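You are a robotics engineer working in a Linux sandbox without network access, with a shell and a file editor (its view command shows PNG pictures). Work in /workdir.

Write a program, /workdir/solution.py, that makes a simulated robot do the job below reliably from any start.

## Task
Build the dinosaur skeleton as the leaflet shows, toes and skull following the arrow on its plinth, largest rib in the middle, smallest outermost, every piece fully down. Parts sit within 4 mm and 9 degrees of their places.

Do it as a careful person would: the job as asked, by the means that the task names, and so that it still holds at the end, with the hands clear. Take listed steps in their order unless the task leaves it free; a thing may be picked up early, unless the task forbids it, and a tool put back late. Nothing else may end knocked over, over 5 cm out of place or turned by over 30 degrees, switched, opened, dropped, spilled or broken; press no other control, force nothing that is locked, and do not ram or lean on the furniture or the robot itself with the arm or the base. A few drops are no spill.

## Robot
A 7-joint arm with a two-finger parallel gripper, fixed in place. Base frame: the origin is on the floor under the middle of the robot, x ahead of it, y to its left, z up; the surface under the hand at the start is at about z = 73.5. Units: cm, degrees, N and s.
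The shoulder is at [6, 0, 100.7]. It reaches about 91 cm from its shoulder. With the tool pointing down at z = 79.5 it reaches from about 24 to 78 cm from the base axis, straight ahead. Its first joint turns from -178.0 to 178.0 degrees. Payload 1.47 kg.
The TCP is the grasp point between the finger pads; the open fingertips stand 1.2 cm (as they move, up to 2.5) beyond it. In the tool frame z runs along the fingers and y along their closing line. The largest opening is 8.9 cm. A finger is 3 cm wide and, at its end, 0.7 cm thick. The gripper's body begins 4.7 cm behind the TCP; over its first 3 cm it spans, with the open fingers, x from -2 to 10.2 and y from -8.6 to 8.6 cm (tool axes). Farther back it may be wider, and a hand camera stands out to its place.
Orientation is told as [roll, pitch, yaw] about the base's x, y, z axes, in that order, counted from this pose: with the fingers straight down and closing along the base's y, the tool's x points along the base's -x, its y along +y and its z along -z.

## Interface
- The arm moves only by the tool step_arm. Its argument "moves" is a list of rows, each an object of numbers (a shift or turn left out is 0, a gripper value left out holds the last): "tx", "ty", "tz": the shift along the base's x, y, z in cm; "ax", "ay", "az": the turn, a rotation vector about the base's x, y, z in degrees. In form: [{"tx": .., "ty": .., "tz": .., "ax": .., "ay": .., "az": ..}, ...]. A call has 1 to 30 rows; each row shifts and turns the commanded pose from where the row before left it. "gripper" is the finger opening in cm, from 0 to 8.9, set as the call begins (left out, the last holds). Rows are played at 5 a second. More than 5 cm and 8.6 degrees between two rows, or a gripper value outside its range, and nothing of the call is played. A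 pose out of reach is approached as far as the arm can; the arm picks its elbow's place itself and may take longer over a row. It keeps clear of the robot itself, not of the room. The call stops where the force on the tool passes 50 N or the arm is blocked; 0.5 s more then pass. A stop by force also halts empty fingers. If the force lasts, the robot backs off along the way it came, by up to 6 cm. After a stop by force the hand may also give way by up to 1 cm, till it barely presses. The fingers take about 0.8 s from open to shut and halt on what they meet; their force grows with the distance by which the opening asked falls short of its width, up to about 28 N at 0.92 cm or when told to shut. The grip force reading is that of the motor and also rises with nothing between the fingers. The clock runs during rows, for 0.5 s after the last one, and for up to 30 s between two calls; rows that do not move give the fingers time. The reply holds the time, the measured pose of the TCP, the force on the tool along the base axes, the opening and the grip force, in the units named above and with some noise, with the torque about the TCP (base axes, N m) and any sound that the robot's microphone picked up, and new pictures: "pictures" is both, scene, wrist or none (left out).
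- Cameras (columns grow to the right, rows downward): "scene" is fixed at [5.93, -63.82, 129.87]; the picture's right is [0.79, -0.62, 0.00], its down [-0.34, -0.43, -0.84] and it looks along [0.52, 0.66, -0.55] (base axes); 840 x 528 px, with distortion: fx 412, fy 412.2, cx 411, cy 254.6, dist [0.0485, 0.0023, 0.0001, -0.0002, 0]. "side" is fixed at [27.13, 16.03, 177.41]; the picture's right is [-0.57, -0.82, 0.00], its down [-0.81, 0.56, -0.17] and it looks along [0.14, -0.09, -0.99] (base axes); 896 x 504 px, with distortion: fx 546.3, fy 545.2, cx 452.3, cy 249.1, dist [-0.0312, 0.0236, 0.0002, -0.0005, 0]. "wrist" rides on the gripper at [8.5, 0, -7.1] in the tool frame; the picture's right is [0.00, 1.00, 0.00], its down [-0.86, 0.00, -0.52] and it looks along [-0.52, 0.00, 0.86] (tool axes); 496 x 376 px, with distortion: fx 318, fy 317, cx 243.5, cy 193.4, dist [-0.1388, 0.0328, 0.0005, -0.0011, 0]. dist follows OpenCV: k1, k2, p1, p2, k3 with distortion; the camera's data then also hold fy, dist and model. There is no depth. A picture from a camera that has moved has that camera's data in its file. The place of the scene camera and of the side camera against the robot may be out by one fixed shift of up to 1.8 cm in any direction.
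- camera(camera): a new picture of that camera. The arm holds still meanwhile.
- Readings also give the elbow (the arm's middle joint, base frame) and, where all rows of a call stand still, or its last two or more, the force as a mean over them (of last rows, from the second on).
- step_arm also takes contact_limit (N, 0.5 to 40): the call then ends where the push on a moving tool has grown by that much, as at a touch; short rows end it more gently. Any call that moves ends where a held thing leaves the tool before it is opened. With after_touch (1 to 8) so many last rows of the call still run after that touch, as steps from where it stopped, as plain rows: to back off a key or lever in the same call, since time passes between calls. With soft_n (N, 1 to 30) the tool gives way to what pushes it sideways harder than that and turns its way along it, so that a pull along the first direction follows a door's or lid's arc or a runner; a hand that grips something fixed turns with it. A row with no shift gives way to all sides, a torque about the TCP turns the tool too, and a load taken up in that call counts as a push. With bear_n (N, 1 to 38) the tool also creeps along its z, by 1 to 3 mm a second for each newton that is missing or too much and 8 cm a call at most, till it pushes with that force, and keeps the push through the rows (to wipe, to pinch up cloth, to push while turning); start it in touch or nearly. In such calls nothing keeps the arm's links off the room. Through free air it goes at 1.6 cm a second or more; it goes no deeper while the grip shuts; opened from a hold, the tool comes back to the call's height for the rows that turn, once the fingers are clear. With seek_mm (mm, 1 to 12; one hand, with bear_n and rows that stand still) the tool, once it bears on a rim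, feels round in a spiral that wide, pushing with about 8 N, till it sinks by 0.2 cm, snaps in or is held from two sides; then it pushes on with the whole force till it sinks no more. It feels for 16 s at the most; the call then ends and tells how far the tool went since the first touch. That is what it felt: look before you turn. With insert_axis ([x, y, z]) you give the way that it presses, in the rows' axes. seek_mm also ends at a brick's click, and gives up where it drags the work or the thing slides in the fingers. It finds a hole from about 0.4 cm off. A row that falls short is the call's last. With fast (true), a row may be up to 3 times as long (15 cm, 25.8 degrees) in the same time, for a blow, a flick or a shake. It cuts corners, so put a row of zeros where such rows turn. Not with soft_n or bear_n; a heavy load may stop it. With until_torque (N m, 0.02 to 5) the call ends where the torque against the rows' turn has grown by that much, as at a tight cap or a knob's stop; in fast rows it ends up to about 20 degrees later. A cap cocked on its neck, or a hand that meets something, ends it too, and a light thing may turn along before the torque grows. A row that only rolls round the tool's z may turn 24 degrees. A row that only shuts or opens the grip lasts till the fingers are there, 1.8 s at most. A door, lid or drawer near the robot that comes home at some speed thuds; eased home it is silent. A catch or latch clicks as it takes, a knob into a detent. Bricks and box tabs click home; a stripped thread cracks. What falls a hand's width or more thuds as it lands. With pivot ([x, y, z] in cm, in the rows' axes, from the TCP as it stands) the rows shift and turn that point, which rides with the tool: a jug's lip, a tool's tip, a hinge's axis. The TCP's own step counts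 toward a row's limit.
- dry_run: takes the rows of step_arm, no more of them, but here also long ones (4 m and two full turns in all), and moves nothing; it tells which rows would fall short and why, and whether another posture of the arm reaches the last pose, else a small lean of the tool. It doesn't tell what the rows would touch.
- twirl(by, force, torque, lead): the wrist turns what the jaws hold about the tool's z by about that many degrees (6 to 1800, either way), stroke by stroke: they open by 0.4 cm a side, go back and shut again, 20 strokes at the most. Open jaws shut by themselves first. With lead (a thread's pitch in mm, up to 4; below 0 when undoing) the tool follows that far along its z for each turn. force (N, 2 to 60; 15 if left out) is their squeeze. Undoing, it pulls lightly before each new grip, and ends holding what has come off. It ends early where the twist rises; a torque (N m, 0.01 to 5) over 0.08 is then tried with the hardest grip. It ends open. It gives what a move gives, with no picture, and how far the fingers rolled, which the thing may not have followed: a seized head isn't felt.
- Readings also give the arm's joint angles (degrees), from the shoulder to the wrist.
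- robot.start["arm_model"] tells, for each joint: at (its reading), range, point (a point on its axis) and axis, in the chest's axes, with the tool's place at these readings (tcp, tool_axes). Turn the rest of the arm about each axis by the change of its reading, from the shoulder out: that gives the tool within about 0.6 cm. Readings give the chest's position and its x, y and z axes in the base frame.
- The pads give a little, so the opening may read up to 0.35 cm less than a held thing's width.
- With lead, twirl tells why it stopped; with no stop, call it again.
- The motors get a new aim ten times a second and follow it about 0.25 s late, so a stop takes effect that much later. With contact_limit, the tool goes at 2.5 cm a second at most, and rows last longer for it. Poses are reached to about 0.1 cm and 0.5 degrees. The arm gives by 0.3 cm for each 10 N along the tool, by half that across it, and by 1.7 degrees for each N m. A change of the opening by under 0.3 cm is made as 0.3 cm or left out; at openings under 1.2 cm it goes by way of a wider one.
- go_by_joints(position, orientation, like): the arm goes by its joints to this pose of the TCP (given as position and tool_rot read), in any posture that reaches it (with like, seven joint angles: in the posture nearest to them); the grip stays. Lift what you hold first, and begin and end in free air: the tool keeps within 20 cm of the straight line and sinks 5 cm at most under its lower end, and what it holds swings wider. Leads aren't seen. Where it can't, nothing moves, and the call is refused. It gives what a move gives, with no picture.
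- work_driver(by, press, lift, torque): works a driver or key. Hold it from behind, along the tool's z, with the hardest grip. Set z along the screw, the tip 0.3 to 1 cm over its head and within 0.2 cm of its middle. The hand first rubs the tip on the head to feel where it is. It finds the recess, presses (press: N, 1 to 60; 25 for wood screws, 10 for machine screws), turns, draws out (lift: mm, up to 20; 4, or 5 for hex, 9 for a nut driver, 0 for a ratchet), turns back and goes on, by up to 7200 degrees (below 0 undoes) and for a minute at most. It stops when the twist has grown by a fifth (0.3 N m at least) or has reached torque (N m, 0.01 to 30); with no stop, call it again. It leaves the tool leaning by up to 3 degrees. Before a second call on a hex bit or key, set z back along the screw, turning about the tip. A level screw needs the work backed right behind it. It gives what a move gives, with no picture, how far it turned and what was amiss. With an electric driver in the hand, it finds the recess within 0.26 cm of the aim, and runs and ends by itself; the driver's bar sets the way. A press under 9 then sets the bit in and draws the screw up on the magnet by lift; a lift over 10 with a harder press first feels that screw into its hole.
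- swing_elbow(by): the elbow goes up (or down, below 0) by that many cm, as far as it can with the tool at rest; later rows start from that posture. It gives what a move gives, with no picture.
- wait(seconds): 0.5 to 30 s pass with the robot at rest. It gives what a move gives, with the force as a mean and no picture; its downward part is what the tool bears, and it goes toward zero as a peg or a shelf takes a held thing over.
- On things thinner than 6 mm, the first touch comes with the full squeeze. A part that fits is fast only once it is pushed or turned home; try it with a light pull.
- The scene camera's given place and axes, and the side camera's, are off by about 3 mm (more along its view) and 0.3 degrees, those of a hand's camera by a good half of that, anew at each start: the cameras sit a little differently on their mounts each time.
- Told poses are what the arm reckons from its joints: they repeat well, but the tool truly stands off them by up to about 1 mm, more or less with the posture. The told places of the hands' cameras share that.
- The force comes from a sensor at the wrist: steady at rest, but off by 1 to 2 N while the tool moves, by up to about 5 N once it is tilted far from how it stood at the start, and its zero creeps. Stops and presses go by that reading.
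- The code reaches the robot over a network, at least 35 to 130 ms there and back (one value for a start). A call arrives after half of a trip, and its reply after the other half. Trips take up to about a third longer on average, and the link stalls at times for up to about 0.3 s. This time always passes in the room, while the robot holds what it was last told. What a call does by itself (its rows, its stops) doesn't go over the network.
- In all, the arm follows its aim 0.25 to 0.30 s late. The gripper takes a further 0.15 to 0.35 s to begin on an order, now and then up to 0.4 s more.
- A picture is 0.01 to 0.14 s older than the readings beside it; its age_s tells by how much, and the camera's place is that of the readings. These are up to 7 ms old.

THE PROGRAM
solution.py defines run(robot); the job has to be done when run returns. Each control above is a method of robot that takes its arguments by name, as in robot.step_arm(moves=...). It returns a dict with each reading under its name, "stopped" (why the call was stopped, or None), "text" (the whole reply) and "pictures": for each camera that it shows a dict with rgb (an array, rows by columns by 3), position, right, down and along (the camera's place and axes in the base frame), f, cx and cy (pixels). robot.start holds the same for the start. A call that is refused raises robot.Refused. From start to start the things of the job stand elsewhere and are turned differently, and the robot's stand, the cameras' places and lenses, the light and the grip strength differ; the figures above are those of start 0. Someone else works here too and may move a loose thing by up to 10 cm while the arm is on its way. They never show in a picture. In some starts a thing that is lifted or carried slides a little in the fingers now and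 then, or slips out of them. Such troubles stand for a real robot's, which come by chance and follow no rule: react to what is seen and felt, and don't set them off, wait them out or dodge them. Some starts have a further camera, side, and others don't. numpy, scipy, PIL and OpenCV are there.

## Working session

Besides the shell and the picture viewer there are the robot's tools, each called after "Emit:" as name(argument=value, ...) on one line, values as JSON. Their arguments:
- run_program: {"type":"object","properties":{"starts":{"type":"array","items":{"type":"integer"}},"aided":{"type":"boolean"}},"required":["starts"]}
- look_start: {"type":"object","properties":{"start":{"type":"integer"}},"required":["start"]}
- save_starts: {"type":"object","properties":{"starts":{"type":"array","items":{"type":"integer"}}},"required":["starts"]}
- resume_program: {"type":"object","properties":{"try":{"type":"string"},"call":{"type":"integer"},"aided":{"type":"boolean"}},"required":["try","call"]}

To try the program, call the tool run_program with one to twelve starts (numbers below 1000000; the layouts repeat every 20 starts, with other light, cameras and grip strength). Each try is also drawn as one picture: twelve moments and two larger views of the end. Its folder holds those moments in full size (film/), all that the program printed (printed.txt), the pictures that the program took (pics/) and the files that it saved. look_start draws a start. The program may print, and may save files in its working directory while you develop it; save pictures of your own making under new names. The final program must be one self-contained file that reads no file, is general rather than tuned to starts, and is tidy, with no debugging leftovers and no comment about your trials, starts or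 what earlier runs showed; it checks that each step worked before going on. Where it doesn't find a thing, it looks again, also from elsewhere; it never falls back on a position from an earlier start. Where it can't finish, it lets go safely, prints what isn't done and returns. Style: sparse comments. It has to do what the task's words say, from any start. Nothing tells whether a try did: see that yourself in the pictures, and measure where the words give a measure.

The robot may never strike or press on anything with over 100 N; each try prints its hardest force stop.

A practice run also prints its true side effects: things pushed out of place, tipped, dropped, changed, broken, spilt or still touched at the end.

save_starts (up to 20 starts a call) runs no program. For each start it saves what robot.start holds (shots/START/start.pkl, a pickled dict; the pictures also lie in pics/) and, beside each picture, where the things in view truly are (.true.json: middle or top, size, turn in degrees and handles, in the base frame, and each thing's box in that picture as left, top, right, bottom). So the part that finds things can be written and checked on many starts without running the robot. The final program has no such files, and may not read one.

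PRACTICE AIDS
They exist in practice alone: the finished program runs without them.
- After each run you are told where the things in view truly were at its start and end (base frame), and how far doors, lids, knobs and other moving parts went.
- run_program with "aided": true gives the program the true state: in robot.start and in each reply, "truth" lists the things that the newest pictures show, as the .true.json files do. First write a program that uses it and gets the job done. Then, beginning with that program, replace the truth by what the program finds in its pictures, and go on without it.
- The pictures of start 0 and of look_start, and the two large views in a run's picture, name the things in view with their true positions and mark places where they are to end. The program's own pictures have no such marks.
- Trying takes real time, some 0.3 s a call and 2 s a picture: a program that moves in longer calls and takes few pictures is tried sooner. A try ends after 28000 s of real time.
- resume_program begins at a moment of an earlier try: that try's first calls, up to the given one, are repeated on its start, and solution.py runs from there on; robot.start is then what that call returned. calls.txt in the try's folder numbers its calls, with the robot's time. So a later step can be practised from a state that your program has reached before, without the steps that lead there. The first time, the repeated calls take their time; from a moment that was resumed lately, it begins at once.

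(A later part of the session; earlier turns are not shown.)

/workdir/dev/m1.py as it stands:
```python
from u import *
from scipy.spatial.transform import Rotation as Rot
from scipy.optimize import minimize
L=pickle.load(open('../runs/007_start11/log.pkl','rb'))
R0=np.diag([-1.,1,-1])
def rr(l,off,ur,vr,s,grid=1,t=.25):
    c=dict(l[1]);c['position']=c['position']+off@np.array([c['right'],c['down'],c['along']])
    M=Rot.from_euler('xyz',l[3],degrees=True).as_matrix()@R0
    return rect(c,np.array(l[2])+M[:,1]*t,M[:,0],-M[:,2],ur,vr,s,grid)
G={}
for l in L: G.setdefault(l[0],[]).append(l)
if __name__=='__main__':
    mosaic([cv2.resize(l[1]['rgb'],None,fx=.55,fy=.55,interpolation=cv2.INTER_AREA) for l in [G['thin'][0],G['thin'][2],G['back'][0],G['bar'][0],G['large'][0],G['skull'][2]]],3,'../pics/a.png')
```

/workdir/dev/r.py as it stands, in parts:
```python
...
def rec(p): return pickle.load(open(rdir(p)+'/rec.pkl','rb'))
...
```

```bash
cd /workdir && cat src/e_cell.py src/f_plan.py
```

```text
# ---------------------------------------------------------------- the workplace

CAMERA, SIGHT = np.array([-8.5, 0, 9.6]), unit(np.array([0.34, 0, -1]))
UP = np.array([0.0, 0, 1])
WIDE = 8.9


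class Cell:
    """Knows where things are, looks at them, and moves the hand among them."""

    def __init__(self, robot):
        self.arm = Arm(robot)
        self.plinth, self.racks, self.leaflet, self.pieces = make_kit()
        self.stands = [self.plinth, *self.racks]
        self.things = [*self.stands, self.leaflet, *self.pieces]
        self.mount, self.table, self.table_hue, self.plan = np.eye(4), 73.5, None, None
        self.random = np.random.default_rng(0)

    @property
    def held(self):
        return next((piece for piece in self.pieces if piece.base is self.arm), None)

    def solids(self, *but):
        return [solid for thing in self.things if thing.known and thing not in but and thing.base is not self.arm
                for solid in thing.placed_solids()]

    def room(self, points, reach, *but):
        """How far each point is from the nearest thing; exact up to reach."""
        room = points[..., 2] - self.table
        low = room < 28 + reach
        points, least, reach = points[low], room[low], np.broadcast_to(reach, low.shape)[low]
        for prism, T in self.solids(*but):
            corners, near = apply(T, prism.rings.reshape(-1, 3)), np.arange(len(points))
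            for axis in (2, 1, 0):
                along = points[near, axis]
                near = near[np.maximum(corners[:, axis].min() - along, along - corners[:, axis].max()) < reach[near]]
            least[near] = np.minimum(least[near], prism.distance(apply(inv(T), points[near])))
        room[low] = least
        return room

    def gaps(self, poses, balls, *but):
        """The least room, up to 3 cm, round these balls at each of the poses."""
        points = apply(np.reshape(poses, (-1, 4, 4)), balls[..., :3])
        return (self.room(points, balls[..., 3] + 3, *but) - balls[..., 3]).min(1, initial=3)

    def effort(self, hands):
        """The arm's strain at each pose; inf where it is out of reach or the forearm would meet something."""
        joints, strain = self.arm.postures(hands)
        pivots = self.arm.forward(joints)[1]
        forearm = np.linspace(pivots[:, 3], pivots[:, 5], 7, axis=1)
        return np.where(self.room(forearm, 9).min(1) < 8, np.inf, strain)

    def lifted(self, hands):
        """The poses, raised till hand and load are clear of everything, with room for the load to slide."""
        hands, bodies = np.array(hands), [(0, hand_balls(round(self.arm.opening, 1)))]
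        if piece := self.held:
            bodies += [(slide, piece.balls(piece.local)) for slide in np.linspace(0, max(piece.overlap - 0.5, 1), 3)]
        tight = np.ones(len(hands), bool)
        while tight.any():
            tight[tight] = np.min([self.gaps(raised(hands[tight], -slide), balls) for slide, balls in bodies], 0) < 1.6
            hands[tight, 2, 3] += 0.7
        return hands

    def route(self, start, goal):
        """A way that rises just enough to pass over everything."""
        hands = self.lifted(self.arm.between(start, goal))
        z = np.pad(hands[:, 2, 3], 1, 'edge')
        z = np.max([z[:-2], z[1:-1], z[2:]], 0)
        hands[:, 2, 3] = np.minimum(np.maximum.accumulate(z), np.maximum.accumulate(z[::-1])[::-1])
        return self.arm.eased([*hands, goal], 9)

    def travel(self, goal, lead=()):
        """Takes the hand, by way of the poses in lead, to a pose in free air."""
        arm = self.arm
        start = lead[-1] if lead else arm.hand
        distance, turn = apart(start, goal)
        if not self.held and (distance > 25 or turn > 100 or abs(arm.joints[2]) > 25):
            ends = arm.eased([raised(T, max(0, self.table + 28 - T[2, 3])) for T in (start, goal)], 30)
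            if np.isfinite(arm.strain(ends)).all():
                arm.follow([*lead, *self.route(start, ends[0])])
                arm.swing(ends[1])
                start, lead = arm.hand, ()
        way = self.route(start, goal)
        stopped = arm.follow([*lead, *way])
        distance, turn = apart(arm.hand, way[-1])
        dbg('travel', p6(goal), arm.joints, distance, stopped or '') if stopped or distance > .5 else 0
        if stopped or distance > 1 or turn > 3:
            raise Trouble(f'the arm fell short: {stopped or "out of reach"}')

    def look(self):
        self.arm.rest(1, pictures='wrist')
        return View(self.arm.state['pictures']['wrist'], self.arm.hand, self.arm.opening, self.mount)

    def look_round(self, points, distance, count, *but):
        """Pictures of these points from well apart, with as little as may be in the way."""
        points = np.reshape(points, (-1, 3))
        centre, spin = points.mean(0), self.random.uniform(0, 45)
        leans = [(0, 0)] + [(lean, towards + spin) for lean in (20, 36) for towards in range(0, 360, 45)]
        choices = [(*lean, yaw + spin, back) for lean in leans for yaw in range(0, 360, 45) for back in (0, 6)]
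        hands = np.array([pose(*centre, towards, lean) @ pose(yaw=yaw - towards) @ pose(*-CAMERA - (distance + back) * SIGHT)
                          for lean, towards, yaw, back in choices])
        eyes = apply(hands, CAMERA)
        sights = unit(eyes[:, 0] - centre)
        rays = points[:, None] + unit(eyes - points)[:, :, None] * np.arange(1, 14, 0.5)[:, None]
        cost = self.effort(hands) + np.array(choices) @ [0.006, 0, 0, 0.05]
        cost += 1.5 * (self.room(rays, 0.1, *but).min(2) < 0.05).mean(1)
        cost[(self.lifted(hands)[:, 2, 3] > hands[:, 2, 3]) | (sights[:, 2] < 0.55)] = np.inf
        chosen, views = [], []
        while len(chosen) < count and np.isfinite(cost.min()):
            chosen.append(cost.argmin())
            cost += 2 * np.maximum(0, 1 - norm(sights - sights[chosen[-1]], axis=1) / 0.9) ** 2
            cost += 0.5 * np.maximum(0, 1 - abs(wrap(yaw_of(hands) - yaw_of(hands[chosen[-1]]))) / 80)
        rolls = self.arm.postures(hands)[0][chosen, 6]
        for k in np.argsort(rolls * np.sign(rolls.sum() - len(rolls) * self.arm.joints[6])):
            try:
                self.travel(hands[chosen[k]])
            except Trouble:
                continue
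            views.append(self.look())
        if not views:
            raise Trouble('there is nowhere to look from')
        return views

    def overview(self, bearings, radius=46, pitch=25):
        arm, views = self.arm, []
        arm.follow(self.route(arm.hand, raised(arm.hand, max(0, self.table + 32 - arm.hand[2, 3]))))
        if not self.held:
            arm.grip(WIDE)
        for bearing in bearings:
            arm.swing(pose(*arm.shoulder[:2], self.table, bearing) @ pose(radius, 0, 38, 180, pitch))
            views.append(self.look())
        return views

    def spot(self, stand, views):
        """Searches these pictures all over for the plinth or a rack."""
        slab, before = stand.solids[0][0], stand.local
        riders, tried = [piece for piece in self.pieces if piece.base is stand], [(0.6, before)]
        for T in Plan(views, self.table_hue, self.table).places(slab.colour, np.ptp(slab.outline[:, 0]), 2 * slab.half):
            if before is None or apart(before, T)[1] < 90:
                stand.put(T)
                score = fit(views, stand, [stand, *riders], [2, 2, 1, 0, 0, 5], (20, 10, 5, 3),
                            riders=() if stand is self.plinth else riders)
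                tried.append((score, stand.pose))
        stand.put(max(tried, key=lambda t: t[0])[1])
        dbg('spot', stand.name, np.array([t[0] for t in tried]), p6(stand.pose) if stand.known else None)
        return stand.local is not before

    def survey(self):
        """Finds the plinth, the racks, the leaflet and the free table."""
        views = []
        for bearings, radius in (((-45, 0, 45, 90), 46), ((68, 22, -22, -68), 54), ((-100, -35, 10, 55, 115), 38)):
            views += self.overview(bearings, radius)
            self.table_hue = table_colour(views)
            if all(self.spot(stand, views) for stand in self.stands):
                break
        else:
            raise Trouble('the plinth or a rack is not to be seen')
        self.table = np.median([stand.pose[2, 3] for stand in self.stands])
        views += self.overview([yaw_of(self.outward)], 56, 45)
        self.plan = Plan(views, self.table_hue, self.table)
        self.leaflet.put(place_leaflet(views, self.table_hue, self.outward, self.random))
        dbg('leaflet', p6(inv(self.outward) @ self.leaflet.pose))

    @property
    def outward(self):
        """A frame midway between the racks, with x pointing away from the robot's edge of the table."""
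        first, second = (rack.pose[:3, 3] for rack in self.racks)
        across = np.cross(first - second, UP)
        across *= np.sign(across @ (first + second - 2 * self.arm.shoulder))
        return pose(*(first + second) / 2, np.degrees(np.arctan2(across[1], across[0])))

    def calibrate(self):
        """Works out how the camera sits on the hand from pictures all round the plinth."""
        for _ in range(3):
            views = self.look_round(apply(self.plinth.pose, [0, 0, 2]), 21, 7)
            score = len(views) > 3 and fit(views, self.plinth, self.things, [1, 1, 1, 0, 0, 5], (16, 8, 4, 3), (0.2, 0.2))
            dbg('calibrate', len(views), score, p6(self.mount), p6(self.plinth.pose))
            if score > 0.85:
                self.table = self.plinth.pose[2, 3]
                for rack in self.racks:
                    rack.local[2, 3] = self.table
                return
            self.mount[:] = np.eye(4)
            self.survey()
        raise Trouble('the pictures of the plinth do not agree')

    def track(self, stand, views):
        """Brings the plinth's or a rack's pose up to date; tells whether it was about where expected."""
        before = stand.pose
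        riders = [piece for piece in self.pieces if piece.base is stand and stand is not self.plinth]
        score = fit(views, stand, self.things, [1, 1, 0.03, 0, 0, 3], riders=riders)
        dbg('  track', stand.name, score, p6(inv(before) @ stand.pose)[:4])
        distance, turn = apart(before, stand.pose)
        if score > 0.5 and distance + turn / 5 < 1:
            return True
        stand.put(before)
        if not self.spot(stand, self.look_round(before[:3, 3] + 2 * UP, 38, 2, *self.things)):
            self.survey()
        return False

    def locate(self, piece, views, guess):
        """The best pose and score for the piece in these pictures: at the guess, at its seat or near by."""
        for stand in self.stands:
            if norm(stand.pose[:2, 3] - guess[:2, 3]) < 25:
                before = stand.pose
                if fit(views, stand, self.things, [1, 1, 0.03, 0, 0, 3]) < 0.6:
                    stand.put(before)
                    self.spot(stand, views)
        clues = [Clues(view, self.solids(piece), self.table_hue) for view in views]
        centre = np.r_[apply(guess, piece.shape.middle)[0, :2], self.table]
        found = [search(clues, piece.shape, centre, self.random) for _ in range(2)]
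        found.append(evolve(clues, piece.shape, [guess] * 20, np.geomspace(0.15, 0.02, 20), self.random))
        scores = [score - self.doubt(piece, T) for T, score in found]
        dbg('  locate', np.array(scores), p6(found[np.argmax(scores)][0]))
        return found[np.argmax(scores)][0], max(scores)

    def doubt(self, piece, T):
        """What speaks against the piece resting at T: lying within something, in mid-air or far away."""
        gap = self.gaps(T, piece.balls(pose()), piece)[0]
        return (max(0, -0.6 - gap) + max(0, gap - 0.3 - piece.shape.half) + (norm(T[:3, 3] - self.arm.shoulder) > 90)) / 5

    def find(self, piece):
        """Looks for a piece where it was last, then round about, and measures how it lies."""
        start = apply(piece.last_seen, piece.shape.middle)[0]
        ring = [start + apply(pose(yaw=yaw), [15, 0, 0])[0] for yaw in range(0, 360, 60)]
        for point in [start, *(p for p in ring if apply(inv(self.outward), p)[0, 0] > -20)]:
            point = np.r_[point[:2], self.table + 3]
            self.travel(self.lifted([raised(self.arm.hand, 5)])[0])
            self.arm.grip(WIDE)
            guess = pose(*(point - start) * [1, 1, 0]) @ piece.last_seen
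            T, score = self.locate(piece, self.look_round(point, 30, 4, *self.things), guess)
            if score > 0.42:
                marks = apply(T, piece.shape.rim[::len(piece.shape.rim) // 8])
                T, score = self.locate(piece, self.look_round(marks, 15 + np.ptp(piece.shape.rim[:, 0]) / 2, 4), T)
                if score > 0.5:
                    piece.put(self.levelled(piece, T))
                    return
        raise Trouble('it is nowhere to be seen')

    def levelled(self, piece, T):
        """T, made to rest truly on the table, a mat or the plinth if it nearly does."""
        middle = apply(T, piece.shape.middle)[0]
        for rest in rests(piece.shape):
            for height in self.table + np.array([0, 0.8, 2]):
                level = pose(*middle[:2], height, yaw_of(T @ inv(rest))) @ rest
                if norm(apply(T, piece.shape.rim) - apply(level, piece.shape.rim), axis=1).max() < 0.28:
                    return level
        return T


# ---------------------------------------------------------------- planning a move

class Planner(Cell):
    """Chooses how to take a piece, and where to put it down if it cannot go straight to its seat."""

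    def __init__(self, robot):
        super().__init__(robot)
        self.handlings = {}

    def handling(self, piece):
        if piece.name not in self.handlings:
            self.handlings[piece.name] = Handling(piece)
        return self.handlings[piece.name]

    def seating(self, piece):
        """For each way round and each grip, the cost of seating the piece so held, and the last joint's angle."""
        ways = self.handling(piece)
        usable = np.flatnonzero(ways.by_faces & (lean_of(ways.poses) < 32))
        cost, roll = np.full((len(piece.turns), len(ways.grips)), np.inf), np.zeros((len(piece.turns), len(ways.grips)))
        for k, turn in enumerate(piece.turns):
            hands = raised(piece.seat.pose @ turn @ ways.poses[usable], 0.8)
            clear = self.gaps(hands, ways.balls(usable), piece) > 0
            cost[k, usable] = np.where(clear, self.effort(hands) + lean_of(hands) / 60, np.inf)
            roll[k, usable] = self.arm.postures(hands)[0][:, 6]
        return cost, roll

    def way_out(self, hand, balls, *but):
        """The direction of the clearest straight way from this pose to free air, and what speaks against it."""
        ways = [UP, hand[:3, 2]] + [unit(pose(yaw=yaw_of(hand) + yaw)[:3, 0] + 0.2 * UP) for yaw in range(0, 360, 45)]
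        shifts = [[way * min(s, 10) + UP * max(0, s - 10) for s in np.arange(0.8, 20, 0.6)] for way in ways]
        hands = np.tile(hand, (len(ways), len(shifts[0]), 1, 1))
        hands[..., :3, 3] += shifts
        if self.gaps(hands[0], balls, *but).min() > 0.1:
            return UP, 0.0
        room = self.gaps(hands, balls, *but).reshape(len(ways), -1)
        cost = np.maximum(0, 0.1 - room).sum(1) * 2 + np.minimum(np.arange(len(ways)), 2) / 4
        return ways[cost.argmin()], cost.min()

    def lift_way(self, piece, hand, width):
        if lean_of(piece.pose) < 12 and (piece.base is not None or piece.within(3, 20)):
            return UP, 0.0
        return self.way_out(hand, np.r_[hand_balls(width), piece.balls(inv(hand) @ piece.pose)], piece, *self.racks)

    def choose(self, piece):
        """A grip, and either the way round to seat the piece or a pose on the table to put it in."""
        ways = self.handling(piece)
        seating, rolls = self.seating(piece)
        after = ways.costs(seating.min(0))[0]
        hands = piece.pose @ ways.poses
        some = np.flatnonzero((lean_of(hands) < 66) & np.isfinite(after))
        some = some[np.argsort((ways.faults + after)[some])][:None if piece.base is None else 12]
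        room = self.gaps(hands[some], ways.balls(some), piece) if len(some) else np.zeros(0)
        some, room = some[room > -0.08], room[room > -0.08]
        if not len(some):
            raise Trouble('there is no room for the fingers')
        hands = self.arm.eased(hands[some], 3)
        cost = (ways.faults + after)[some] + self.effort(hands) + (lean_of(hands) / 70) ** 4 + 4 * np.maximum(0, 0.07 - room)
        best = (np.inf, None)
        for k in np.argsort(cost)[:40]:
            if cost[k] < best[0]:
                width = ways.widths[some[k]]
                total = cost[k] + self.way_out(hands[k], hand_balls(width + PLAY))[1] + self.lift_way(piece, hands[k], width)[1]
                best = min(best, (total, k))
        if best[1] is None:
            raise Trouble('it is out of reach')
        index = some[best[1]]
        grip = ways.grips[index]
        dbg('  choose', len(some), best[0], 'after', after[index], 'grip', p6(grip.pose), grip.width, grip.fault, 'lean', lean_of(hands[best[1]]))
        if seating[:, index].min() > after[index]:
            return grip, None, self.parking(piece, grip)
        roll = self.arm.postures(hands[best[1]])[0][0, 6]
        return grip, piece.turns[np.argmin(seating[:, index] + abs(rolls[:, index] - roll) / 400)], None

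    def parking(self, piece, grip):
        """A rest on the free table that can be reached with this grip and left with a better one."""
        ways = self.handling(piece)
        after, resting = ways.costs(self.seating(piece)[0].min(0))
        index = next(k for k, other in enumerate(ways.grips) if other is grip)
        rest = np.where(ways.suits[index], resting, np.inf).argmin()
        onward = np.where(ways.suits[:, rest], ways.faults + after, np.inf)

        points = self.plan.points * [1, 1, 0] + self.table * UP
        x, y, _ = np.moveaxis(apply(inv(self.outward), points), -1, 0)
        free = (self.plan.colours == TABLE) & (x > -14) & (x < 35) & (abs(y) < 60) & (self.room(points + UP, 1, piece) > 0.6)
        space = cv2.distanceTransform(np.uint8(free), cv2.DIST_L2, 5)
        places = np.array([pose(*point[:2], self.table, yaw) for point in points[::3, ::3][space[::3, ::3] > 3.5]
                           for yaw in range(0, 360, 30)]).reshape(-1, 4, 4) @ ways.rests[rest]
        if not len(places):
            raise Trouble('there is no free place on the table')
        spare = sample(space, apply(places, piece.shape.rim)[..., :2] + Plan.HALF).min(1)
        cost = np.where(spare > 1.5, 3 / np.clip(spare, 1, 9), np.inf) + norm(places[:, :3, 3] - piece.middle, axis=1) / 100
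        cost += self.effort(places @ grip.pose) + abs(wrap(yaw_of(places @ grip.pose) - yaw_of(piece.pose @ grip.pose))) / 600
        order = np.argsort(cost)[:300]
        places, cost = places[order], cost[order]

        def hindrance(k):
            hands, balls = places @ ways.poses[k], hand_balls(ways.widths[k] + 1.5)
            room = np.min([self.gaps(raised(hands, height), balls, piece) for height in (1.2, 6)], 0)
            return np.where(room > 1.1, self.effort(hands), np.inf)

        cost += hindrance(index) + np.min([onward[k] + np.minimum(hindrance(k), 5) for k in np.argsort(onward)[:4]], 0)
        cost[self.gaps(raised(places, 2.2), piece.balls(pose()), piece) < 2] = np.inf
        if np.isinf(cost.min()):
            raise Trouble('there is no free place on the table')
        dbg('  parking', rest, p6(ways.rests[rest])[3:], p6(places[cost.argmin()]), cost.min() - onward.min())
        return places[cost.argmin()]
```

```bash
cd /workdir && cat src/g_job.py
```

```text
# ---------------------------------------------------------------- the job

class Builder(Planner):

    def take(self, piece, grip):
        """Closes the fingers on the piece; returns the way to draw it out."""
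        arm = self.arm
        goal = piece.pose @ grip.pose
        opening = grip.width + max([PLAY] + [play for play in (1.1, 1.5)
                                             if self.gaps(goal, hand_balls(grip.width + play), piece)[0] > 0.05])
        way = self.way_out(goal, hand_balls(opening))[0]
        clear = apply(piece.pose, piece.shape.rim)[:, 2].max() + 1 - goal[2, 3] + lean_of(goal) / 30 if way is UP else 10
        arm.grip(opening)
        self.travel(pose(*way * max(clear + 0.8, (self.table + 11 - goal[2, 3]) * (way is UP))) @ goal)
        if piece.base is not None and not self.track(piece.base, [self.look()]):
            raise Trouble('its rack was moved')
        goal = arm.eased(piece.pose @ grip.pose, 3)[0]
        arm.follow([pose(*way * clear) @ goal])
        near = pose(*way * (0 if grip.by_faces else 0.8)) @ goal
        if arm.follow([near], stride=0.5, contact_limit=4) and arm.feel(near[:3, 3] - arm.hand[:3, 3]) > 0.3:
            self.back_off(way, clear)
            raise Trouble('the fingers met something')
        arm.settle(near, UP, 0.1)
        if not grip.by_faces:
            short = arm.feel(-1.1 * way)
            dbg('  felt', short)
            if short > 0.65:
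                self.back_off(way, clear)
                raise Trouble('the fingers met something')
        arm.grip(0)
        dbg('  gripped', arm.opening, p6(inv(goal) @ arm.hand), way)
        if not 0.7 * grip.width < arm.opening < grip.width + 0.35:
            arm.grip(opening)
            self.back_off(way, clear)
            raise Trouble('the fingers missed it')
        if piece.base is not None:
            fit([self.look()], piece.base, self.things, [0.02, 0.02, 0, 0, 0, 0.1], (4, 3),
                riders=[other for other in self.pieces if other.base is piece.base])
        way = self.lift_way(piece, arm.hand, grip.width)[0]
        off = inv(piece.pose @ grip.pose) @ arm.hand
        piece.base, piece.local = arm, inv(grip.pose @ pose(off[0, 3], 0, off[2, 3], pitch=np.degrees(off[0, 2])))
        arm.holding = True
        return line(arm.hand, pose(*way * (2.2 if way is UP else 10)) @ arm.hand, 0.7, 8)

    def back_off(self, way, distance):
        self.arm.follow([pose(*way * distance) @ self.arm.hand], stride=1)

    def release(self, piece, play):
        arm = self.arm
        top = apply(piece.pose, piece.shape.rim)[:, 2].max()
        piece.lose()
        arm.holding = False
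        arm.grip(min(arm.opening + play, WIDE))
        self.back_off(UP, np.clip(top + 1.5 - arm.hand[2, 3] + lean_of(arm.hand) / 30, 2, 6))

    def put_down(self, piece, place, lead=()):
        arm = self.arm
        goal = place @ inv(piece.local)
        above = self.lifted([goal])[0]
        self.travel(above, lead)
        arm.settle(above, UP, 0.3)
        floor = min(self.gaps(goal, hand_balls(round(arm.opening, 1)))[0] + 0.3, 1.5)
        arm.feel((goal[2, 3] - floor - arm.hand[2, 3]) * UP, 2.5)
        dbg('  put down', p6(inv(place) @ piece.pose))
        self.release(piece, 1.4)

    def hover(self, hand):
        """A pose near this one from which the held piece and its joint are both seen clear of other pieces."""
        piece, level = self.held, pose(*hand[:3, 3], yaw_of(hand))
        shifts = [(x, y) for x in (0, -3, 3, 6) for y in (0, -2, 2, -4, 4, -6.5, 6.5)]
        hands = self.lifted([level @ pose(*shift) @ inv(level) @ hand for shift in shifts])
        corners = apply(piece.local, piece.shape.rings.mean(0)) - CAMERA
        tip = corners[np.argmax(corners[:, 0] / corners[:, 2])]
        sight = np.concatenate([CAMERA + np.outer(np.arange(1, 3.5, 0.03), tip - slide * hand[2, :3])
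                                for slide in (-1, 0, 1, 3)])
        room = np.min([prism.distance(apply(inv(T) @ hands, sight)).min(1)
                       for prism, T in self.solids() if prism.colour >= WOOD], 0)
        cost = norm(hands[:, :3, 3] - hand[:3, 3], axis=1) / 20 - np.minimum(room, 0.8) + self.effort(hands) / 10
        if len(piece.supports) == 1:
            support = piece.supports[0]
            balls = np.r_[piece.balls(piece.local), [(-1.3, y, 0.3, 0.7) for y in (-self.arm.opening, self.arm.opening)]]
            rays = unit(apply(inv(hands) @ support.aim, self.joint(piece, support)) - CAMERA)
            cost -= np.minimum((norm(np.cross(balls[:, :3] - CAMERA, rays), axis=2) - balls[:, 3]).min(1), 0.6)
            cost += rays[:, 0, 0] > 0.5
        else:
            cost += [0.2 * (y == 0) for _, y in shifts]
        return hands[cost.argmin()]

    @staticmethod
    def joint(piece, support):
        """The point of the support, in its own frame, on which the piece sits."""
        rim = support.shape.rim
        return rim[piece.shape.distance(apply(inv(piece.seat.pose) @ support.aim, rim)).argmin()]

    def slide_in_hand(self, view):
        """Measures, from where the held piece ends in the picture, how far it has slid down."""
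        piece = self.held
        before, slides = piece.pose, np.arange(piece.overlap, -0.6, -0.05)
        corners = view.project(apply(before, piece.shape.rings.mean(0)) - slides[:, None, None] * UP)
        tips = corners[np.arange(len(slides)), corners[..., 1].argmin(1)]
        seen, behind = (sample(image, tips, HIDDEN, cv2.INTER_NEAREST)
                        for image in (view.colours(self.table_hue), cv2.dilate(view.draw(self.solids()), np.ones((5, 5)))))
        votes = np.where(behind < WOOD, (seen == WOOD) - 0.5, 0) * norm(np.gradient(tips, axis=0), axis=1)
        piece.put(raised(before, -slides[np.cumsum(votes - 0.06 * np.sign(slides)).argmin()]), self.arm)
        dbg('  slid', (before - piece.pose)[2, 3]) if abs(before - piece.pose)[2, 3] > 0.5 else 0
        fit([view], piece, self.things, [0, 0.05, 0.3, 0, 0, 0], (4, 3))
        dbg('  in hand', 0, 0, p6(inv(before) @ piece.pose)[:3])

    def true_seat(self, piece, turn, view):
        """The piece's place, allowing for how the pieces that bear it stand in their joints."""
        seat, points, shifts = piece.seat.pose @ turn, [], []
        for support in piece.supports:
            support.put(support.aim, self.plinth)
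            sway = 0.1 if support.supports else 0.01
            score = fit([view], support, self.things, [0.03, sway, 0, 1.5, 0, 0.3], (8, 4, 3))
            if score < 0.5:
                support.put(support.aim, self.plinth)
            joint = self.joint(piece, support)
            points.append(apply(support.aim, joint)[0])
            shifts.append(apply(support.pose, joint)[0] - points[-1])
            dbg('  support', score, shifts[-1] @ self.plinth.pose[:3, :3])
        if not points:
            return seat
        span = points[-1] - points[0]
        twist = np.degrees(np.cross(span, shifts[-1] - shifts[0])[2] / max(span @ span, 1))
        return nudged(seat, [*np.mean(shifts, 0)[:2], 0, 0, 0, twist])

    def lower_into(self, piece, seat, offsets):
        """Lowers the held piece into its joint, trying a little aside where it lands on the rim."""
        arm, depth = self.arm, piece.seat.depth
        goal = seat @ inv(piece.local)
        # Pushing on the tail or the neck would lever the backbone out, so those pieces drop the last bit.
        heights = np.arange(0.45 if piece.overhangs else -0.3, 1, 0.05)
        end = heights[np.argmax(self.gaps([raised(goal, h) for h in heights], hand_balls(2 * piece.shape.half)) > 0.03)]
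        entry, lowest = raised(goal, depth + 0.8), piece.local[:3, 3] * (not piece.supports)
        arm.follow(self.route(arm.hand, self.lifted([raised(goal, depth + 2.5)])[0]))
        if arm.follow([entry], stride=0.5, contact_limit=3) and arm.feel(entry[:3, 3] - arm.hand[:3, 3]):
            return False
        for x, y in offsets:
            arm.settle(pose(*seat[:3, :3] @ [x, y, 0]) @ entry, lowest)
            unloaded = piece.overhangs and arm.force()
            short = arm.feel((goal[2, 3] + end - arm.hand[2, 3]) * UP, piece.push)
            dbg('  down', end, p6(inv(seat) @ piece.pose), bool(short), piece.overhangs and arm.force() - unloaded)
            if piece.overhangs:
                return not short and norm(arm.force() - unloaded) < 0.8
            if short < 0.15 or end + short < 0.5:
                return True
            entry = raised(goal, end + short + 0.5)
            self.back_off(UP, 0.5)
            if end + short > depth + 0.45:
                break
        return False

    def insert(self, piece, turn, lead):
        for offsets in ([(0, 0), (-0.12, 0), (0.12, 0)], [(0, 0), (-0.24, 0), (0.24, 0), (0, -0.15), (0, 0.15)],
                        [(0, 0), (-0.15, 0), (0.15, 0), (-0.4, 0), (0.4, 0)]):
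            for _ in range(3):
                self.travel(self.hover(raised(piece.seat.pose @ turn @ inv(piece.local), piece.seat.depth + 2.5)), lead)
                view, lead = self.look(), ()
                if self.track(self.plinth, [view]):
                    break
            else:
                return False
            self.slide_in_hand(view)
            if self.lower_into(piece, self.true_seat(piece, turn, view), offsets):
                self.release(piece, 0.8)
                piece.put(piece.seat.pose @ turn, self.plinth)
                return True
            lead = line(self.arm.hand, raised(self.arm.hand, 2.5), 0.7, 8)
        return False

    def judge(self, piece, views):
        """Measures a piece on the model and notes whether it is fully down."""
        aim, tried = piece.aim, []
        for height in (0, 1):
            piece.put(raised(aim, height), self.plinth)
            tried.append((fit(views, piece, self.things, [0.1, 0.1, 0.5, 2, 2, 2], (8, 4, 3)) - height / 20, piece.pose))
            if tried[0][0] > 0.9:
                break
        score, T = max(tried, key=lambda t: t[0])
        piece.put(T, self.plinth)
        piece.done = score > 0.55 and piece.within(0.33, 7 if piece.name != 'backbone' else 2.5)
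        dbg('  inspect', score, np.r_[(piece.middle - apply(aim, piece.shape.middle)[0]) @ aim[:3, :3], p6(inv(aim) @ T)[3:]], piece.name, piece.done)
        if score <= 0.55:
            piece.put(aim, self.plinth)

    def inspect(self, piece, count=2):
        marks = apply(piece.aim, piece.shape.rim[::len(piece.shape.rim) // 8])
        for _ in range(3):
            views = self.look_round(marks, 17 + np.ptp(piece.shape.rim[:, 0]) / 3, count, piece)
            if self.track(self.plinth, views):
                break
        self.judge(piece, views)

    def press(self, piece):
        """Presses a piece that stands proud with the shut fingertips, over its joints and no lower than its place."""
        arm, rim = self.arm, piece.shape.rim
        for x in {'backbone': (-7, 7), 'cross bar': (-3.4, 3.4)}.get(piece.name, (0,)):
            top = piece.aim @ pose(x, 0, rim[abs(rim[:, 0] - x) < 0.7, 2].max())
            hands = np.array([top @ pose(yaw=yaw) for yaw in (-90, 90)])
            cost = np.where(self.gaps(raised(hands, 0.3), hand_balls(0), piece) > 0.1, self.effort(hands), np.inf)
            if np.isfinite(cost.min()):
                arm.grip(0)
                self.travel(raised(hands[cost.argmin()], 3))
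                short = arm.feel(-3 * UP, piece.push)
                dbg('  pressed', piece.name, short)
                self.back_off(UP, 3)

    def move(self, piece):
        """Takes the piece and brings it to its seat, or to a rest from which that will be easier."""
        grip, turn, place = self.choose(piece)
        if piece.base is None:
            self.handling(piece).distrust(grip, 1)
        lead = self.take(piece, grip)
        if turn is None:
            self.put_down(piece, place, lead)
            self.handling(piece).distrust(grip, -0.8)
        elif self.insert(piece, turn, lead):
            self.inspect(piece)
        else:
            self.back_off(UP, 3)
            piece.put(raised(piece.pose, -1), self.arm)
            self.put_down(piece, self.parking(piece, grip))

    def mend(self, piece):
        """Has a closer look at a piece that did not seem fully down, and presses it if it is not."""
        self.inspect(piece, 3)
        for support in piece.supports if not piece.done else ():
            self.mend(support)
        if not piece.done:
            self.press(piece)
            self.inspect(piece, 3)

    def let_go(self):
        """Lowers whatever is held till it touches, and opens the fingers."""
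        piece = self.held
        if piece and self.arm.holding:
            try:
                self.arm.feel((self.table - self.arm.hand[2, 3]) * UP)
                self.release(piece, 1)
            except Trouble:
                pass
        if self.held:
            piece.lose()
            self.back_off(UP, 3)

    def fit_piece(self, piece):
        for _ in range(12):
            try:
                if piece.base is self.plinth:
                    self.mend(piece)
                    if piece.done or any(piece in other.supports and other.base is self.plinth for other in self.pieces):
                        return
                    piece.lose()
                if not piece.known:
                    self.find(piece)
                    if piece.within(0.3, 7):
                        piece.put(piece.pose, self.plinth)
                        piece.done = True
                        return
                self.move(piece)
                if piece.done:
                    return
            except (Trouble, self.arm.robot.Refused) as trouble:
                dbg('TROUBLE', piece.name, trouble)
                if not piece.known:
                    return
                if piece.base is None or (piece.base in self.racks and 'fingers' in str(trouble)):
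                    piece.lose()
                self.let_go()

    def review(self):
        """Looks at the whole model from all round and measures every piece on it."""
        placed = [piece for piece in self.pieces if piece.base is self.plinth]
        for _ in range(3):
            self.travel(self.lifted([raised(self.arm.hand, 5)])[0])
            self.arm.grip(WIDE)
            views = self.look_round(apply(self.plinth.pose, [0, 0, 10]), 28, 5, *self.things)
            if self.track(self.plinth, views):
                break
        for piece in placed:
            self.judge(piece, views)

    def build(self):
        self.survey()
        self.calibrate()
        for _ in range(3):
            for piece in self.pieces:
                if not piece.done and all(support.done for support in piece.supports):
                    dbg('=====', piece.name)
                    self.fit_piece(piece)
            dbg('===== review')
            self.review()
            if all(piece.done for piece in self.pieces):
                return


def run(robot):
    builder = Builder(robot)
    try:
        builder.build()
    except (Trouble, robot.Refused) as trouble:
        print('Stopped:', trouble)
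    builder.let_go()
    builder.back_off(UP, max(1, builder.table + 30 - builder.arm.hand[2, 3]))
    missing = [piece.name for piece in builder.pieces if not piece.done]
    print('Not in place: ' + ', '.join(missing) if missing else 'The skeleton is complete.')
```

```bash
cd /workdir && ls dev && cat dev/r.py dev/l.py dev/hook.py dev/inj.sh dev/build.py dev/s.py && ls
```

```text
aid1.py
build.py
c.py
cal1.py
dims.py
ed.py
ev1.py
f1.py
fit011.pkl
flat.pkl
hook.py
inj.sh
l.py
m1.py
m2.py
m3.py
m4.py
o.py
off.npy
p.py
r.py
s.py
s.sh
slides.py
st.py
sum1.py
t_collect.py
t_drop.py
t_flat.py
t_inj.py
tab.py
tab2.py
u.py
v1.py
v2.py
w.py
xlib.py
"""exec me: rec(pattern) -> log list; vw(L,i,mount) -> View of call i; replay(pattern, upto) -> Builder after replaying"""
exec(open('/workdir/dev/w.py').read())
def rdir(p): return sorted(glob.glob('/workdir/runs/*%s'%p) or glob.glob('/workdir/runs/%s*'%p))[-1]
def rec(p): return pickle.load(open(rdir(p)+'/rec.pkl','rb'))
def handof(r):
    a,b,c=r['tool_rot']; return pose(*r['position'],c,b,a)@pose(z=-TIP)
def vw(L,i,mount=None):
    r=L[i][2]; return View(r['pictures']['wrist'],handof(r),r['grip_width'],np.eye(4) if mount is None else mount)
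class End(BaseException): pass
class Replay:
    class Refused(Exception): pass
    def __init__(s,L,upto): s.L=L; s.i=0; s.start=L[0][2]; s.upto=upto
    def __getattr__(s,name):
        def call(**k):
            s.i+=1
            if s.i>s.upto or s.i>=len(s.L): raise End()
            n,kk,r=s.L[s.i]
            if n!=name or kk.get('pictures')!=k.get('pictures'): print('DIVERGED at',s.i,n,name); raise End()
            if isinstance(r,str): raise s.Refused(r)
            return r
        return call
def replay(p,upto,quiet=True):
    global dbg
    L=rec(p); b=Builder(Replay(L,upto)); old=dbg
    if quiet: dbg=lambda *a:0
    try: b.build()
    except End: pass
    dbg=old
    return b,L
def gam(im): return (255*(np.asarray(im)/255.)**.7).astype(np.uint8)
def label(im,t): im=np.ascontiguousarray(im); cv2.putText(im,str(t),(3,14),0,.5,(255,255,0),1); return im

def restore(p,i,L=None):
    """the Builder as it stood when call i was made, with call i's reply as the arm's state"""
    L=L or rec(p); b=Builder(Replay(L,0)); m,b.table,b.table_hue,ts=L[i][2]['snap']; b.mount[:]=m; b.arm.state=L[i][2]
    by={t.name:t for t in b.stands}; by['arm']=b.arm; by[None]=None
    for t,(base,local,done,last) in zip(b.things,ts): t.base,t.local,t.done,t.last_seen=by[base],local,done,last
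    b.plan=Plan.__new__(Plan); b.plan.__dict__=pickle.load(open(rdir(p)+'/plan.pkl','rb')) or {}
    return b,L
def outline(im,v,shape,T,k=1,c=(0,255,255)):
    for r in apply(T,shape.rings): cv2.polylines(im,[fixed_point((v.project(r)+.5)*k-.5)],True,c,1,cv2.LINE_AA,3)
"""l.py RUN:i ... : the located pose drawn in the four views before call i"""
exec(open('/workdir/dev/r.py').read())
import re
def case(run,i,L=None):
    L=L or rec(run); b,_=restore(run,i+1,L); name=None
    for l in open(rdir(run)+'/log.txt'):
        if '=====' in l: name=l.split('===== ')[1].strip()
        if l.startswith('[%d '%i) and 'locate' in l: n=[float(x) for x in re.findall(r'-?\d+\.?\d*',l.split('locate')[1])][-6:]; break
    b0,_=restore(run,i,L); ks=[k for k,p in enumerate(b0.pieces) if p.name==name and not p.known]; p=b.pieces[ks[-1]]; p.put(None)
    return b,p,[vw(L,j,b.mount) for j in [j for j in range(i+1) if L[j][1].get('pictures')][-4:]],pose(*n)
if __name__=='__main__' and sys.argv[1:]:
    ims=[]
    for a in sys.argv[1:]:
        run,ii=a.split(':'); L=rec(run)
        for i in map(int,ii.split(',')):
            b,p,vs,T=case(run,i,L)
            for v in vs:
                c=np.clip(v.project(apply(T,p.shape.middle)[0]).astype(int),(65,50),(470,365)); im=cv2.resize(gam(v.rgb),None,fx=3,fy=3,interpolation=cv2.INTER_CUBIC)
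                cl=Clues(v,b.solids(),b.table_hue); im[1::3,1::3][cl.away.min(0)==0]=(255,0,0); outline(im,v,p.shape,T,3)
                ims.append(im[3*c[1]-120:3*c[1]+120,3*c[0]-150:3*c[0]+150])
    mosaic(ims,4,'/tmp/p.png')


# ==== development recorder
import pickle as _pickle, time as _time, traceback as _tb
_run = run
class _Rec:
    def __init__(s, robot):
        s._r = robot; s.start = robot.start; s.Refused = robot.Refused; s.log = [('start', {}, robot.start)]
    def __getattr__(s, name):
        f = getattr(s._r, name)
        def call(**k):
            try: r = _state['inject'](f, name, k) if 'inject' in _state else f(**k)
            except s.Refused as e:
                s.log.append((name, k, 'REFUSED ' + str(e))); dbg('REFUSED', name, e); raise
            b = _state.get('b')
            if b is not None:
                r = dict(r, snap=(b.mount.copy(), b.table, b.table_hue, [(t.base.name if t.base in b.things else t.base and 'arm', None if t.local is None else t.local.copy(), getattr(t, 'done', 0), getattr(t, 'last_seen', None)) for t in b.things]))
            s.log.append((name, k, r)); _state['n'] = len(s.log) - 1; _state['t'] = r.get('time_s', _state['t'])
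            if r.get('truth'): _state['truth'] = r['truth']
            return r
        return call
_state = {'n': 0, 't': 0, 'f': None, 'truth': None}
_init = Cell.__init__
def _init2(s, robot): _init(s, robot); _state['b'] = s
Cell.__init__ = _init2
def dbg(*a):
    with np.printoptions(precision=2, suppress=True, linewidth=200):
        print('[%d %.0f]' % (_state['n'], _state['t']), *[round(float(x), 2) if isinstance(x, (float, np.floating)) else x for x in a], file=_state['f'], flush=True)
import warnings; warnings.filterwarnings('ignore', 'Gimbal')
def p6(T):
    return np.r_[T[:3, 3], Rotation.from_matrix(T[:3, :3]).as_euler('xyz', degrees=True)[::-1]]
def run(robot):
    r = _Rec(robot); _state['f'] = None if type(robot).__name__ == 'Replay' else open('log.txt', 'w'); t = _time.process_time()
    try: _run(r)
    except Exception: dbg(_tb.format_exc()); print(_tb.format_exc()[-600:])
    finally:
        dbg('cpu', _time.process_time() - t)
        if _state['f'] and _state.get('b'): _pickle.dump(_state['b'].plan and _state['b'].plan.__dict__, open('plan.pkl', 'wb'))
        if _state['f']: _pickle.dump(r.log, open('rec.pkl', 'wb'))
#!/bin/bash
# inj.sh "range(15)" 3 SEED
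echo "DROPS_ = (list($1), $2); SEED_ = ${3:-0}" > /tmp/drops.py; python3 /workdir/dev/build.py /tmp/drops.py /workdir/dev/t_inj.py
"""build.py [final | test_main.py]: joins src/*.py to solution.py; lines starting with dbg( are dropped in the final build"""
import sys,glob,re
src=''.join(open(f).read() for f in sorted(glob.glob('/workdir/src/*.py')))
if sys.argv[1:]==['final']:
    src=''.join(l for l in src.splitlines(True) if not l.strip().startswith('dbg(')).rstrip()+'\n'
else:
    for f in sys.argv[1:]: src+='\n'+open(f).read()
    src+=open('/workdir/dev/hook.py').read()
compile(src,'solution.py','exec')
open('/workdir/solution.py','w').write(src)
"""s.py PREFIX [v]: what is out of the ordinary in each log"""
import sys,glob,re
f=lambda v,d=1:' '.join('%g'%(round(x,d)+0) for x in v)
for d in sorted(glob.glob('/workdir/runs/%s*'%sys.argv[1])):
    out='';name=''
    for l in open(d+'/log.txt'):
        if l[0]!='[':
            if 'Error' in l: out+='\n'+l[:200]
            continue
        l=re.sub(r'\s+',' ',l).strip(); body=l.split('] ',1)[-1]; n=[float(x) for x in re.findall(r'-?\d+\.?\d*',body)]; i=int(l[1:].split()[0])
        w=body.split(' ')[0]
        if w=='=====': name='\n%d %s:'%(i,body[6:]); continue
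        m=lambda a,b:max(map(abs,n[a:b]+[0]))
        t={'spot':lambda:i>15 and body[:40],'leaflet':lambda:0,'TODO':lambda:0,'cpu':lambda:0,'calibrate':lambda:not(n[1]>.93 and abs(n[10]-73.5)<.15) and body,
           'choose':lambda:n[1]>1.2 and 'ch %.1f w%g l%d'%(n[1],n[9],n[11]),'parking':lambda:'park%d'%n[0],'felt':lambda:n[0]>.45 and body,'put':lambda:m(0,3)>.3 and body,
           'locate':lambda:'L%d %.2f (%s r%d)'%(i,max(n[:3]),f(n[3:6]),n[8]),'INJECTED':lambda:'INJ','TROUBLE':lambda:'T%d:'%i+' '.join(body.split()[-4:]).replace('out of the fingers','slip'),
           'track':lambda:not(n[0]>.6 and m(1,4)<.45) and '%d %s'%(i,body),'gripped':lambda:not(abs(n[0]-.49)<.06 or abs(n[0]-1.47)<.06) and 'g%g'%n[0],
           'in':lambda:abs(n[4])>.5 and 'inhand%d %g'%(i,n[4]),'support':lambda:m(1,4)>.25 and body,'slid':lambda:0,
           'down':lambda:not(n[3]<max(.4,n[0]+.2) and m(7,10)<.5) and 'dn%d(%s%s)'%(i,f(n[1:4],2),' F '+f(n[7:10]) if n[7:] else ''),
           'inspect':lambda:not('True' in l and n[0]>.62 and m(1,4)<.25) and 'insp%d %.2f (%s) %s'%(i,n[0],f(n[1:4],2),' '.join(body.split()[-2:]))}.get(w,lambda:'%d %s'%(i,body))()
        if t: out+=name+' '+t+';'; name=''
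    print('##',d.split('/')[-1],out)
dev
pics
runs
shots
solution.py
src
start0
```

```bash
cd /workdir && cat dev/w.py dev/t_inj.py dev/m4.py | head -120; ls runs | tail -30; du -sh runs; df -h . | tail -1; ls runs/021_start211
```

```text
import sys,subprocess,time; sys.path[:0]=['/workdir/dev','/workdir']
from u import *
exec(''.join(open(f).read() for f in sorted(glob.glob('/workdir/src/*.py'))))
def dbg(*a): print(*[round(float(x),2) if isinstance(x,(float,np.floating)) else x for x in a])
def p6(T): return np.r_[T[:3,3],Rotation.from_matrix(T[:3,:3]).as_euler('xyz',degrees=True)[::-1]]
_s=pickle.load(open('/workdir/shots/0/start.pkl','rb')); _c=_s['pictures']['wrist']
def camT(c):
    R,C=RC(c);T=np.eye(4);T[:3,:3]=R.T;T[:3,3]=C;return T
CAM=inv(pose(*_s['position'])@pose(z=-2.5))@camT(_c)
def mkview(c,g,mount): return View(c,camT(c)@inv(CAM),g,mount)
def overlay(v,things,k=1,box=None):
    im=cv2.resize((255*(v.rgb/255)**.7).astype(np.uint8),None,fx=k,fy=k,interpolation=cv2.INTER_CUBIC)
    sol=[s for t in things if t.known for s in t.placed_solids()]; d=v.draw(sol)
    b=cv2.resize(v.blocked,None,fx=k,fy=k,interpolation=cv2.INTER_NEAREST); im[cv2.Canny(b*255,50,100)>0]=(255,255,0)
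    for p,T in sol:
        m=v.match(p,T,d,3); px=v.project(m[:,:3]); e=abs(((px-m[:,5:7])*m[:,3:5]).sum(1))
        for q,ok in zip(px,(e<1.5)&(m[:,7]>.2)): cv2.circle(im,tuple(np.round((q+.5)*k-.5).astype(int).tolist()),int(k>1),(0,255,255) if ok else (255,0,0),-1)
    return im if box is None else im[int(box[1]*k):int(box[3]*k),int(box[0]*k):int(box[2]*k)]
def rs(s): return {k:round(float(v),2) for k,v in s.items()}
PAL=np.uint8([(220,200,160),(60,90,200),(0,160,0),(255,255,255),(200,60,0),(90,90,90),(0,0,0)])

# test: lets go of chosen pieces somewhere on the way
DROPS = DROPS_
def _inject(f, name, k):
    b = _state.get('b')
    if 'rng' not in _state:
        _state['rng'] = np.random.default_rng(int(abs(b.arm.state['pictures']['wrist']['rgb'].sum())) + SEED_)
        _state['todo'] = set(_state['rng'].choice(DROPS[0], DROPS[1], replace=False).tolist())
        dbg('TODO', _state['todo'])
    p = b.held
    if name == 'step_arm' and p and b.arm.holding and b.pieces.index(p) in _state['todo'] and len(k['moves']) > 9 and 'contact_limit' not in k:
        _state['todo'].discard(b.pieces.index(p))
        n = int(_state['rng'].integers(5, len(k['moves']) + 1))
        r = f(moves=k['moves'][:n])
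        if r['stopped']: return r
        f(moves=[{'tx': 0.0}] * 3, gripper=r['grip_width'] + 0.5)
        r = f(moves=[{'tx': 0.0}] * 4, gripper=0.0)
        dbg('INJECTED', n, len(k['moves']), r['position'], r['grip_width'])
        return r
    return f(**k)
_run0 = run
def run(robot):
    _state['inject'] = _inject
    _run0(robot)
from m1 import *
H=pickle.load(open('../runs/010_start11/H.pkl','rb'))
for ax in(0,1,2,4,5):
    E=np.array([np.array(h[2])-h[1] for h in H if h[0]==ax]); print('axis',ax); print((E.T*100).round().astype(int))
L=pickle.load(open('../runs/010_start11/log.pkl','rb'))
o=np.array([.44,.149-.34,.975])
def r2(l,ur,vr,s,t):
    c=dict(l[1]);c['position']=c['position']+o@np.array([c['right'],c['down'],c['along']])
    M=Rot.from_euler('xyz',l[3],degrees=True).as_matrix()@R0
    return rect(c,np.array(l[2])-c['along']*t,M[:,1],-M[:,2],ur,vr,s,1)
mosaic([np.hstack([rr(L[0],o,(-8,12),(-3,24),30,1,t=1),r2(L[1],(-9,9),(-3,24),30,1),np.vstack([r2(L[k],(-9.5,9.5),(-3,6),30,1.2) for k in(2,3,5)])])],1,'../pics/a.png')
015_start210
015_start211
016_start212
016_start213
016_start214
016_start215
016_start216
016_start217
017_start1
017_start202
017_start207
018_start202
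019_start200
019_start201
019_start204
019_start205
019_start206
019_start207
020_start203
020_start208
020_start209
020_start210
020_start211
020_start212
021_start211
021_start213
021_start214
021_start215
021_start216
021_start217
4.2G	runs
/dev/vda        252G  5.7G   76G   7% /
calls.txt
film
film.png
log.txt
pics
plan.pkl
printed.txt
rec.pkl
solution.py
```

```bash
cd /workdir && grep -c locate runs/019*/log.txt runs/02*/log.txt; cat > /tmp/q.py <<'E'
exec(open('/workdir/dev/l.py').read().split("if __name__")[0])
L=rec('021_start216')
print(L[677][2].keys())
for t in L[677][2]['truth']: print(t)
E
python3 /tmp/q.py | cut -c1-300
```

```text
runs/019_start200/log.txt:7
runs/019_start201/log.txt:0
runs/019_start204/log.txt:0
runs/019_start205/log.txt:0
runs/019_start206/log.txt:0
runs/019_start207/log.txt:0
runs/020_start203/log.txt:10
runs/020_start208/log.txt:6
runs/020_start209/log.txt:36
runs/020_start210/log.txt:8
runs/020_start211/log.txt:2
runs/020_start212/log.txt:45
runs/021_start211/log.txt:73
runs/021_start213/log.txt:6
runs/021_start214/log.txt:20
runs/021_start215/log.txt:22
runs/021_start216/log.txt:65
runs/021_start217/log.txt:24
dict_keys(['stopped', 'text', 'time_s', 'position', 'tool_rot', 'ft_force', 'mean force', 'torque', 'grip_width', 'grasp_force', 'joint angles', 'elbow', "joints allow a turn about the tool's z of", 'chest position', 'chest axes', 'truth', 'pictures', 'snap'])
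{'name': 'dinosaur plinth', 'centre': [45.5, 4.9, 74.5], 'size': [21.0, 13.0, 2.0], 'yaw': -93.0, 'tilt': 0, 'foot_top_z': [73.5, 75.5]}
{'name': 'thin leg', 'centre': [42.5, 12.2, 78.8], 'size': [3.0, 0.5, 9.0], 'yaw': -93.0, 'tilt': 0, 'foot_top_z': [74.3, 83.3]}
{'name': 'thin leg', 'centre': [49.3, 11.9, 78.8], 'size': [3.0, 0.5, 9.0], 'yaw': -93.0, 'tilt': 0, 'foot_top_z': [74.3, 83.3]}
{'name': 'thick leg', 'centre': [41.8, -1.9, 78.8], 'size': [4.1, 0.5, 9.0], 'yaw': -93.0, 'tilt': 0, 'foot_top_z': [74.3, 83.3]}
{'name': 'thick leg', 'centre': [48.6, -2.2, 78.8], 'size': [4.1, 0.5, 9.0], 'yaw': -93.0, 'tilt': 0, 'foot_top_z': [74.3, 83.3]}
{'name': 'cross bar', 'centre': [45.9, 11.9, 82.6], 'size': [0.5, 9.4, 2.6], 'yaw': -93.0, 'tilt': 0, 'foot_top_z': [81.3, 83.9]}
{'name': 'cross bar', 'centre': [45.2, -2.1, 82.6], 'size': [0.5, 9.4, 2.6], 'yaw': -93.0, 'tilt': 1, 'foot_top_z': [81.3, 83.9]}
{'name': 'backbone', 'centre': [45.4, 3.4, 86.4], 'size': [32.0, 0.5, 12.6], 'yaw': -93.0, 'tilt': 0, 'foot_top_z': [80.1, 92.7]}
{'name': 'small rib', 'centre': [45.8, 9.5, 84.2], 'size': [0.5, 5.4, 6.6], 'yaw': 87.0, 'tilt': 0, 'foot_top_z': [80.9, 87.5]}
{'name': 'medium rib', 'centre': [45.4, 2.6, 83.6], 'size': [0.5, 6.8, 7.7], 'yaw': -93.0, 'tilt': 0, 'foot_top_z': [79.8, 87.5]}
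{'name': 'large rib', 'centre': [45.5, 4.9, 83.1], 'size': [0.5, 8.2, 8.8], 'yaw': -93.0, 'tilt': 0, 'foot_top_z': [78.7, 87.5]}
{'name': 'medium rib', 'centre': [45.6, 7.2, 83.6], 'size': [0.5, 6.8, 7.7], 'yaw': -93.0, 'tilt': 0, 'foot_top_z': [79.8, 87.5]}
{'name': 'small rib', 'centre': [45.3, 0.3, 84.2], 'size': [0.5, 5.4, 6.6], 'yaw': -93.0, 'tilt': 0, 'foot_top_z': [80.9, 87.5]}
{'name': 'tail bone', 'centre': [29.5, -0.4, 73.7], 'size': [0.5, 3.4, 3.6], 'yaw': 40.0, 'tilt': 90, 'foot_top_z': [73.5, 74.0]}
{'name': 'tail bone', 'centre': [44.6, -36.2, 76.1], 'size': [0.5, 3.4, 3.6], 'yaw': -87.0, 'tilt': 0, 'foot_top_z': [74.3, 77.9]}
{'name': 'skull', 'centre': [51.6, -35.2, 77.0], 'size': [5.2, 1.5, 2.6], 'yaw': -87.0, 'tilt': 4, 'foot_top_z': [75.5, 78.4]}
```

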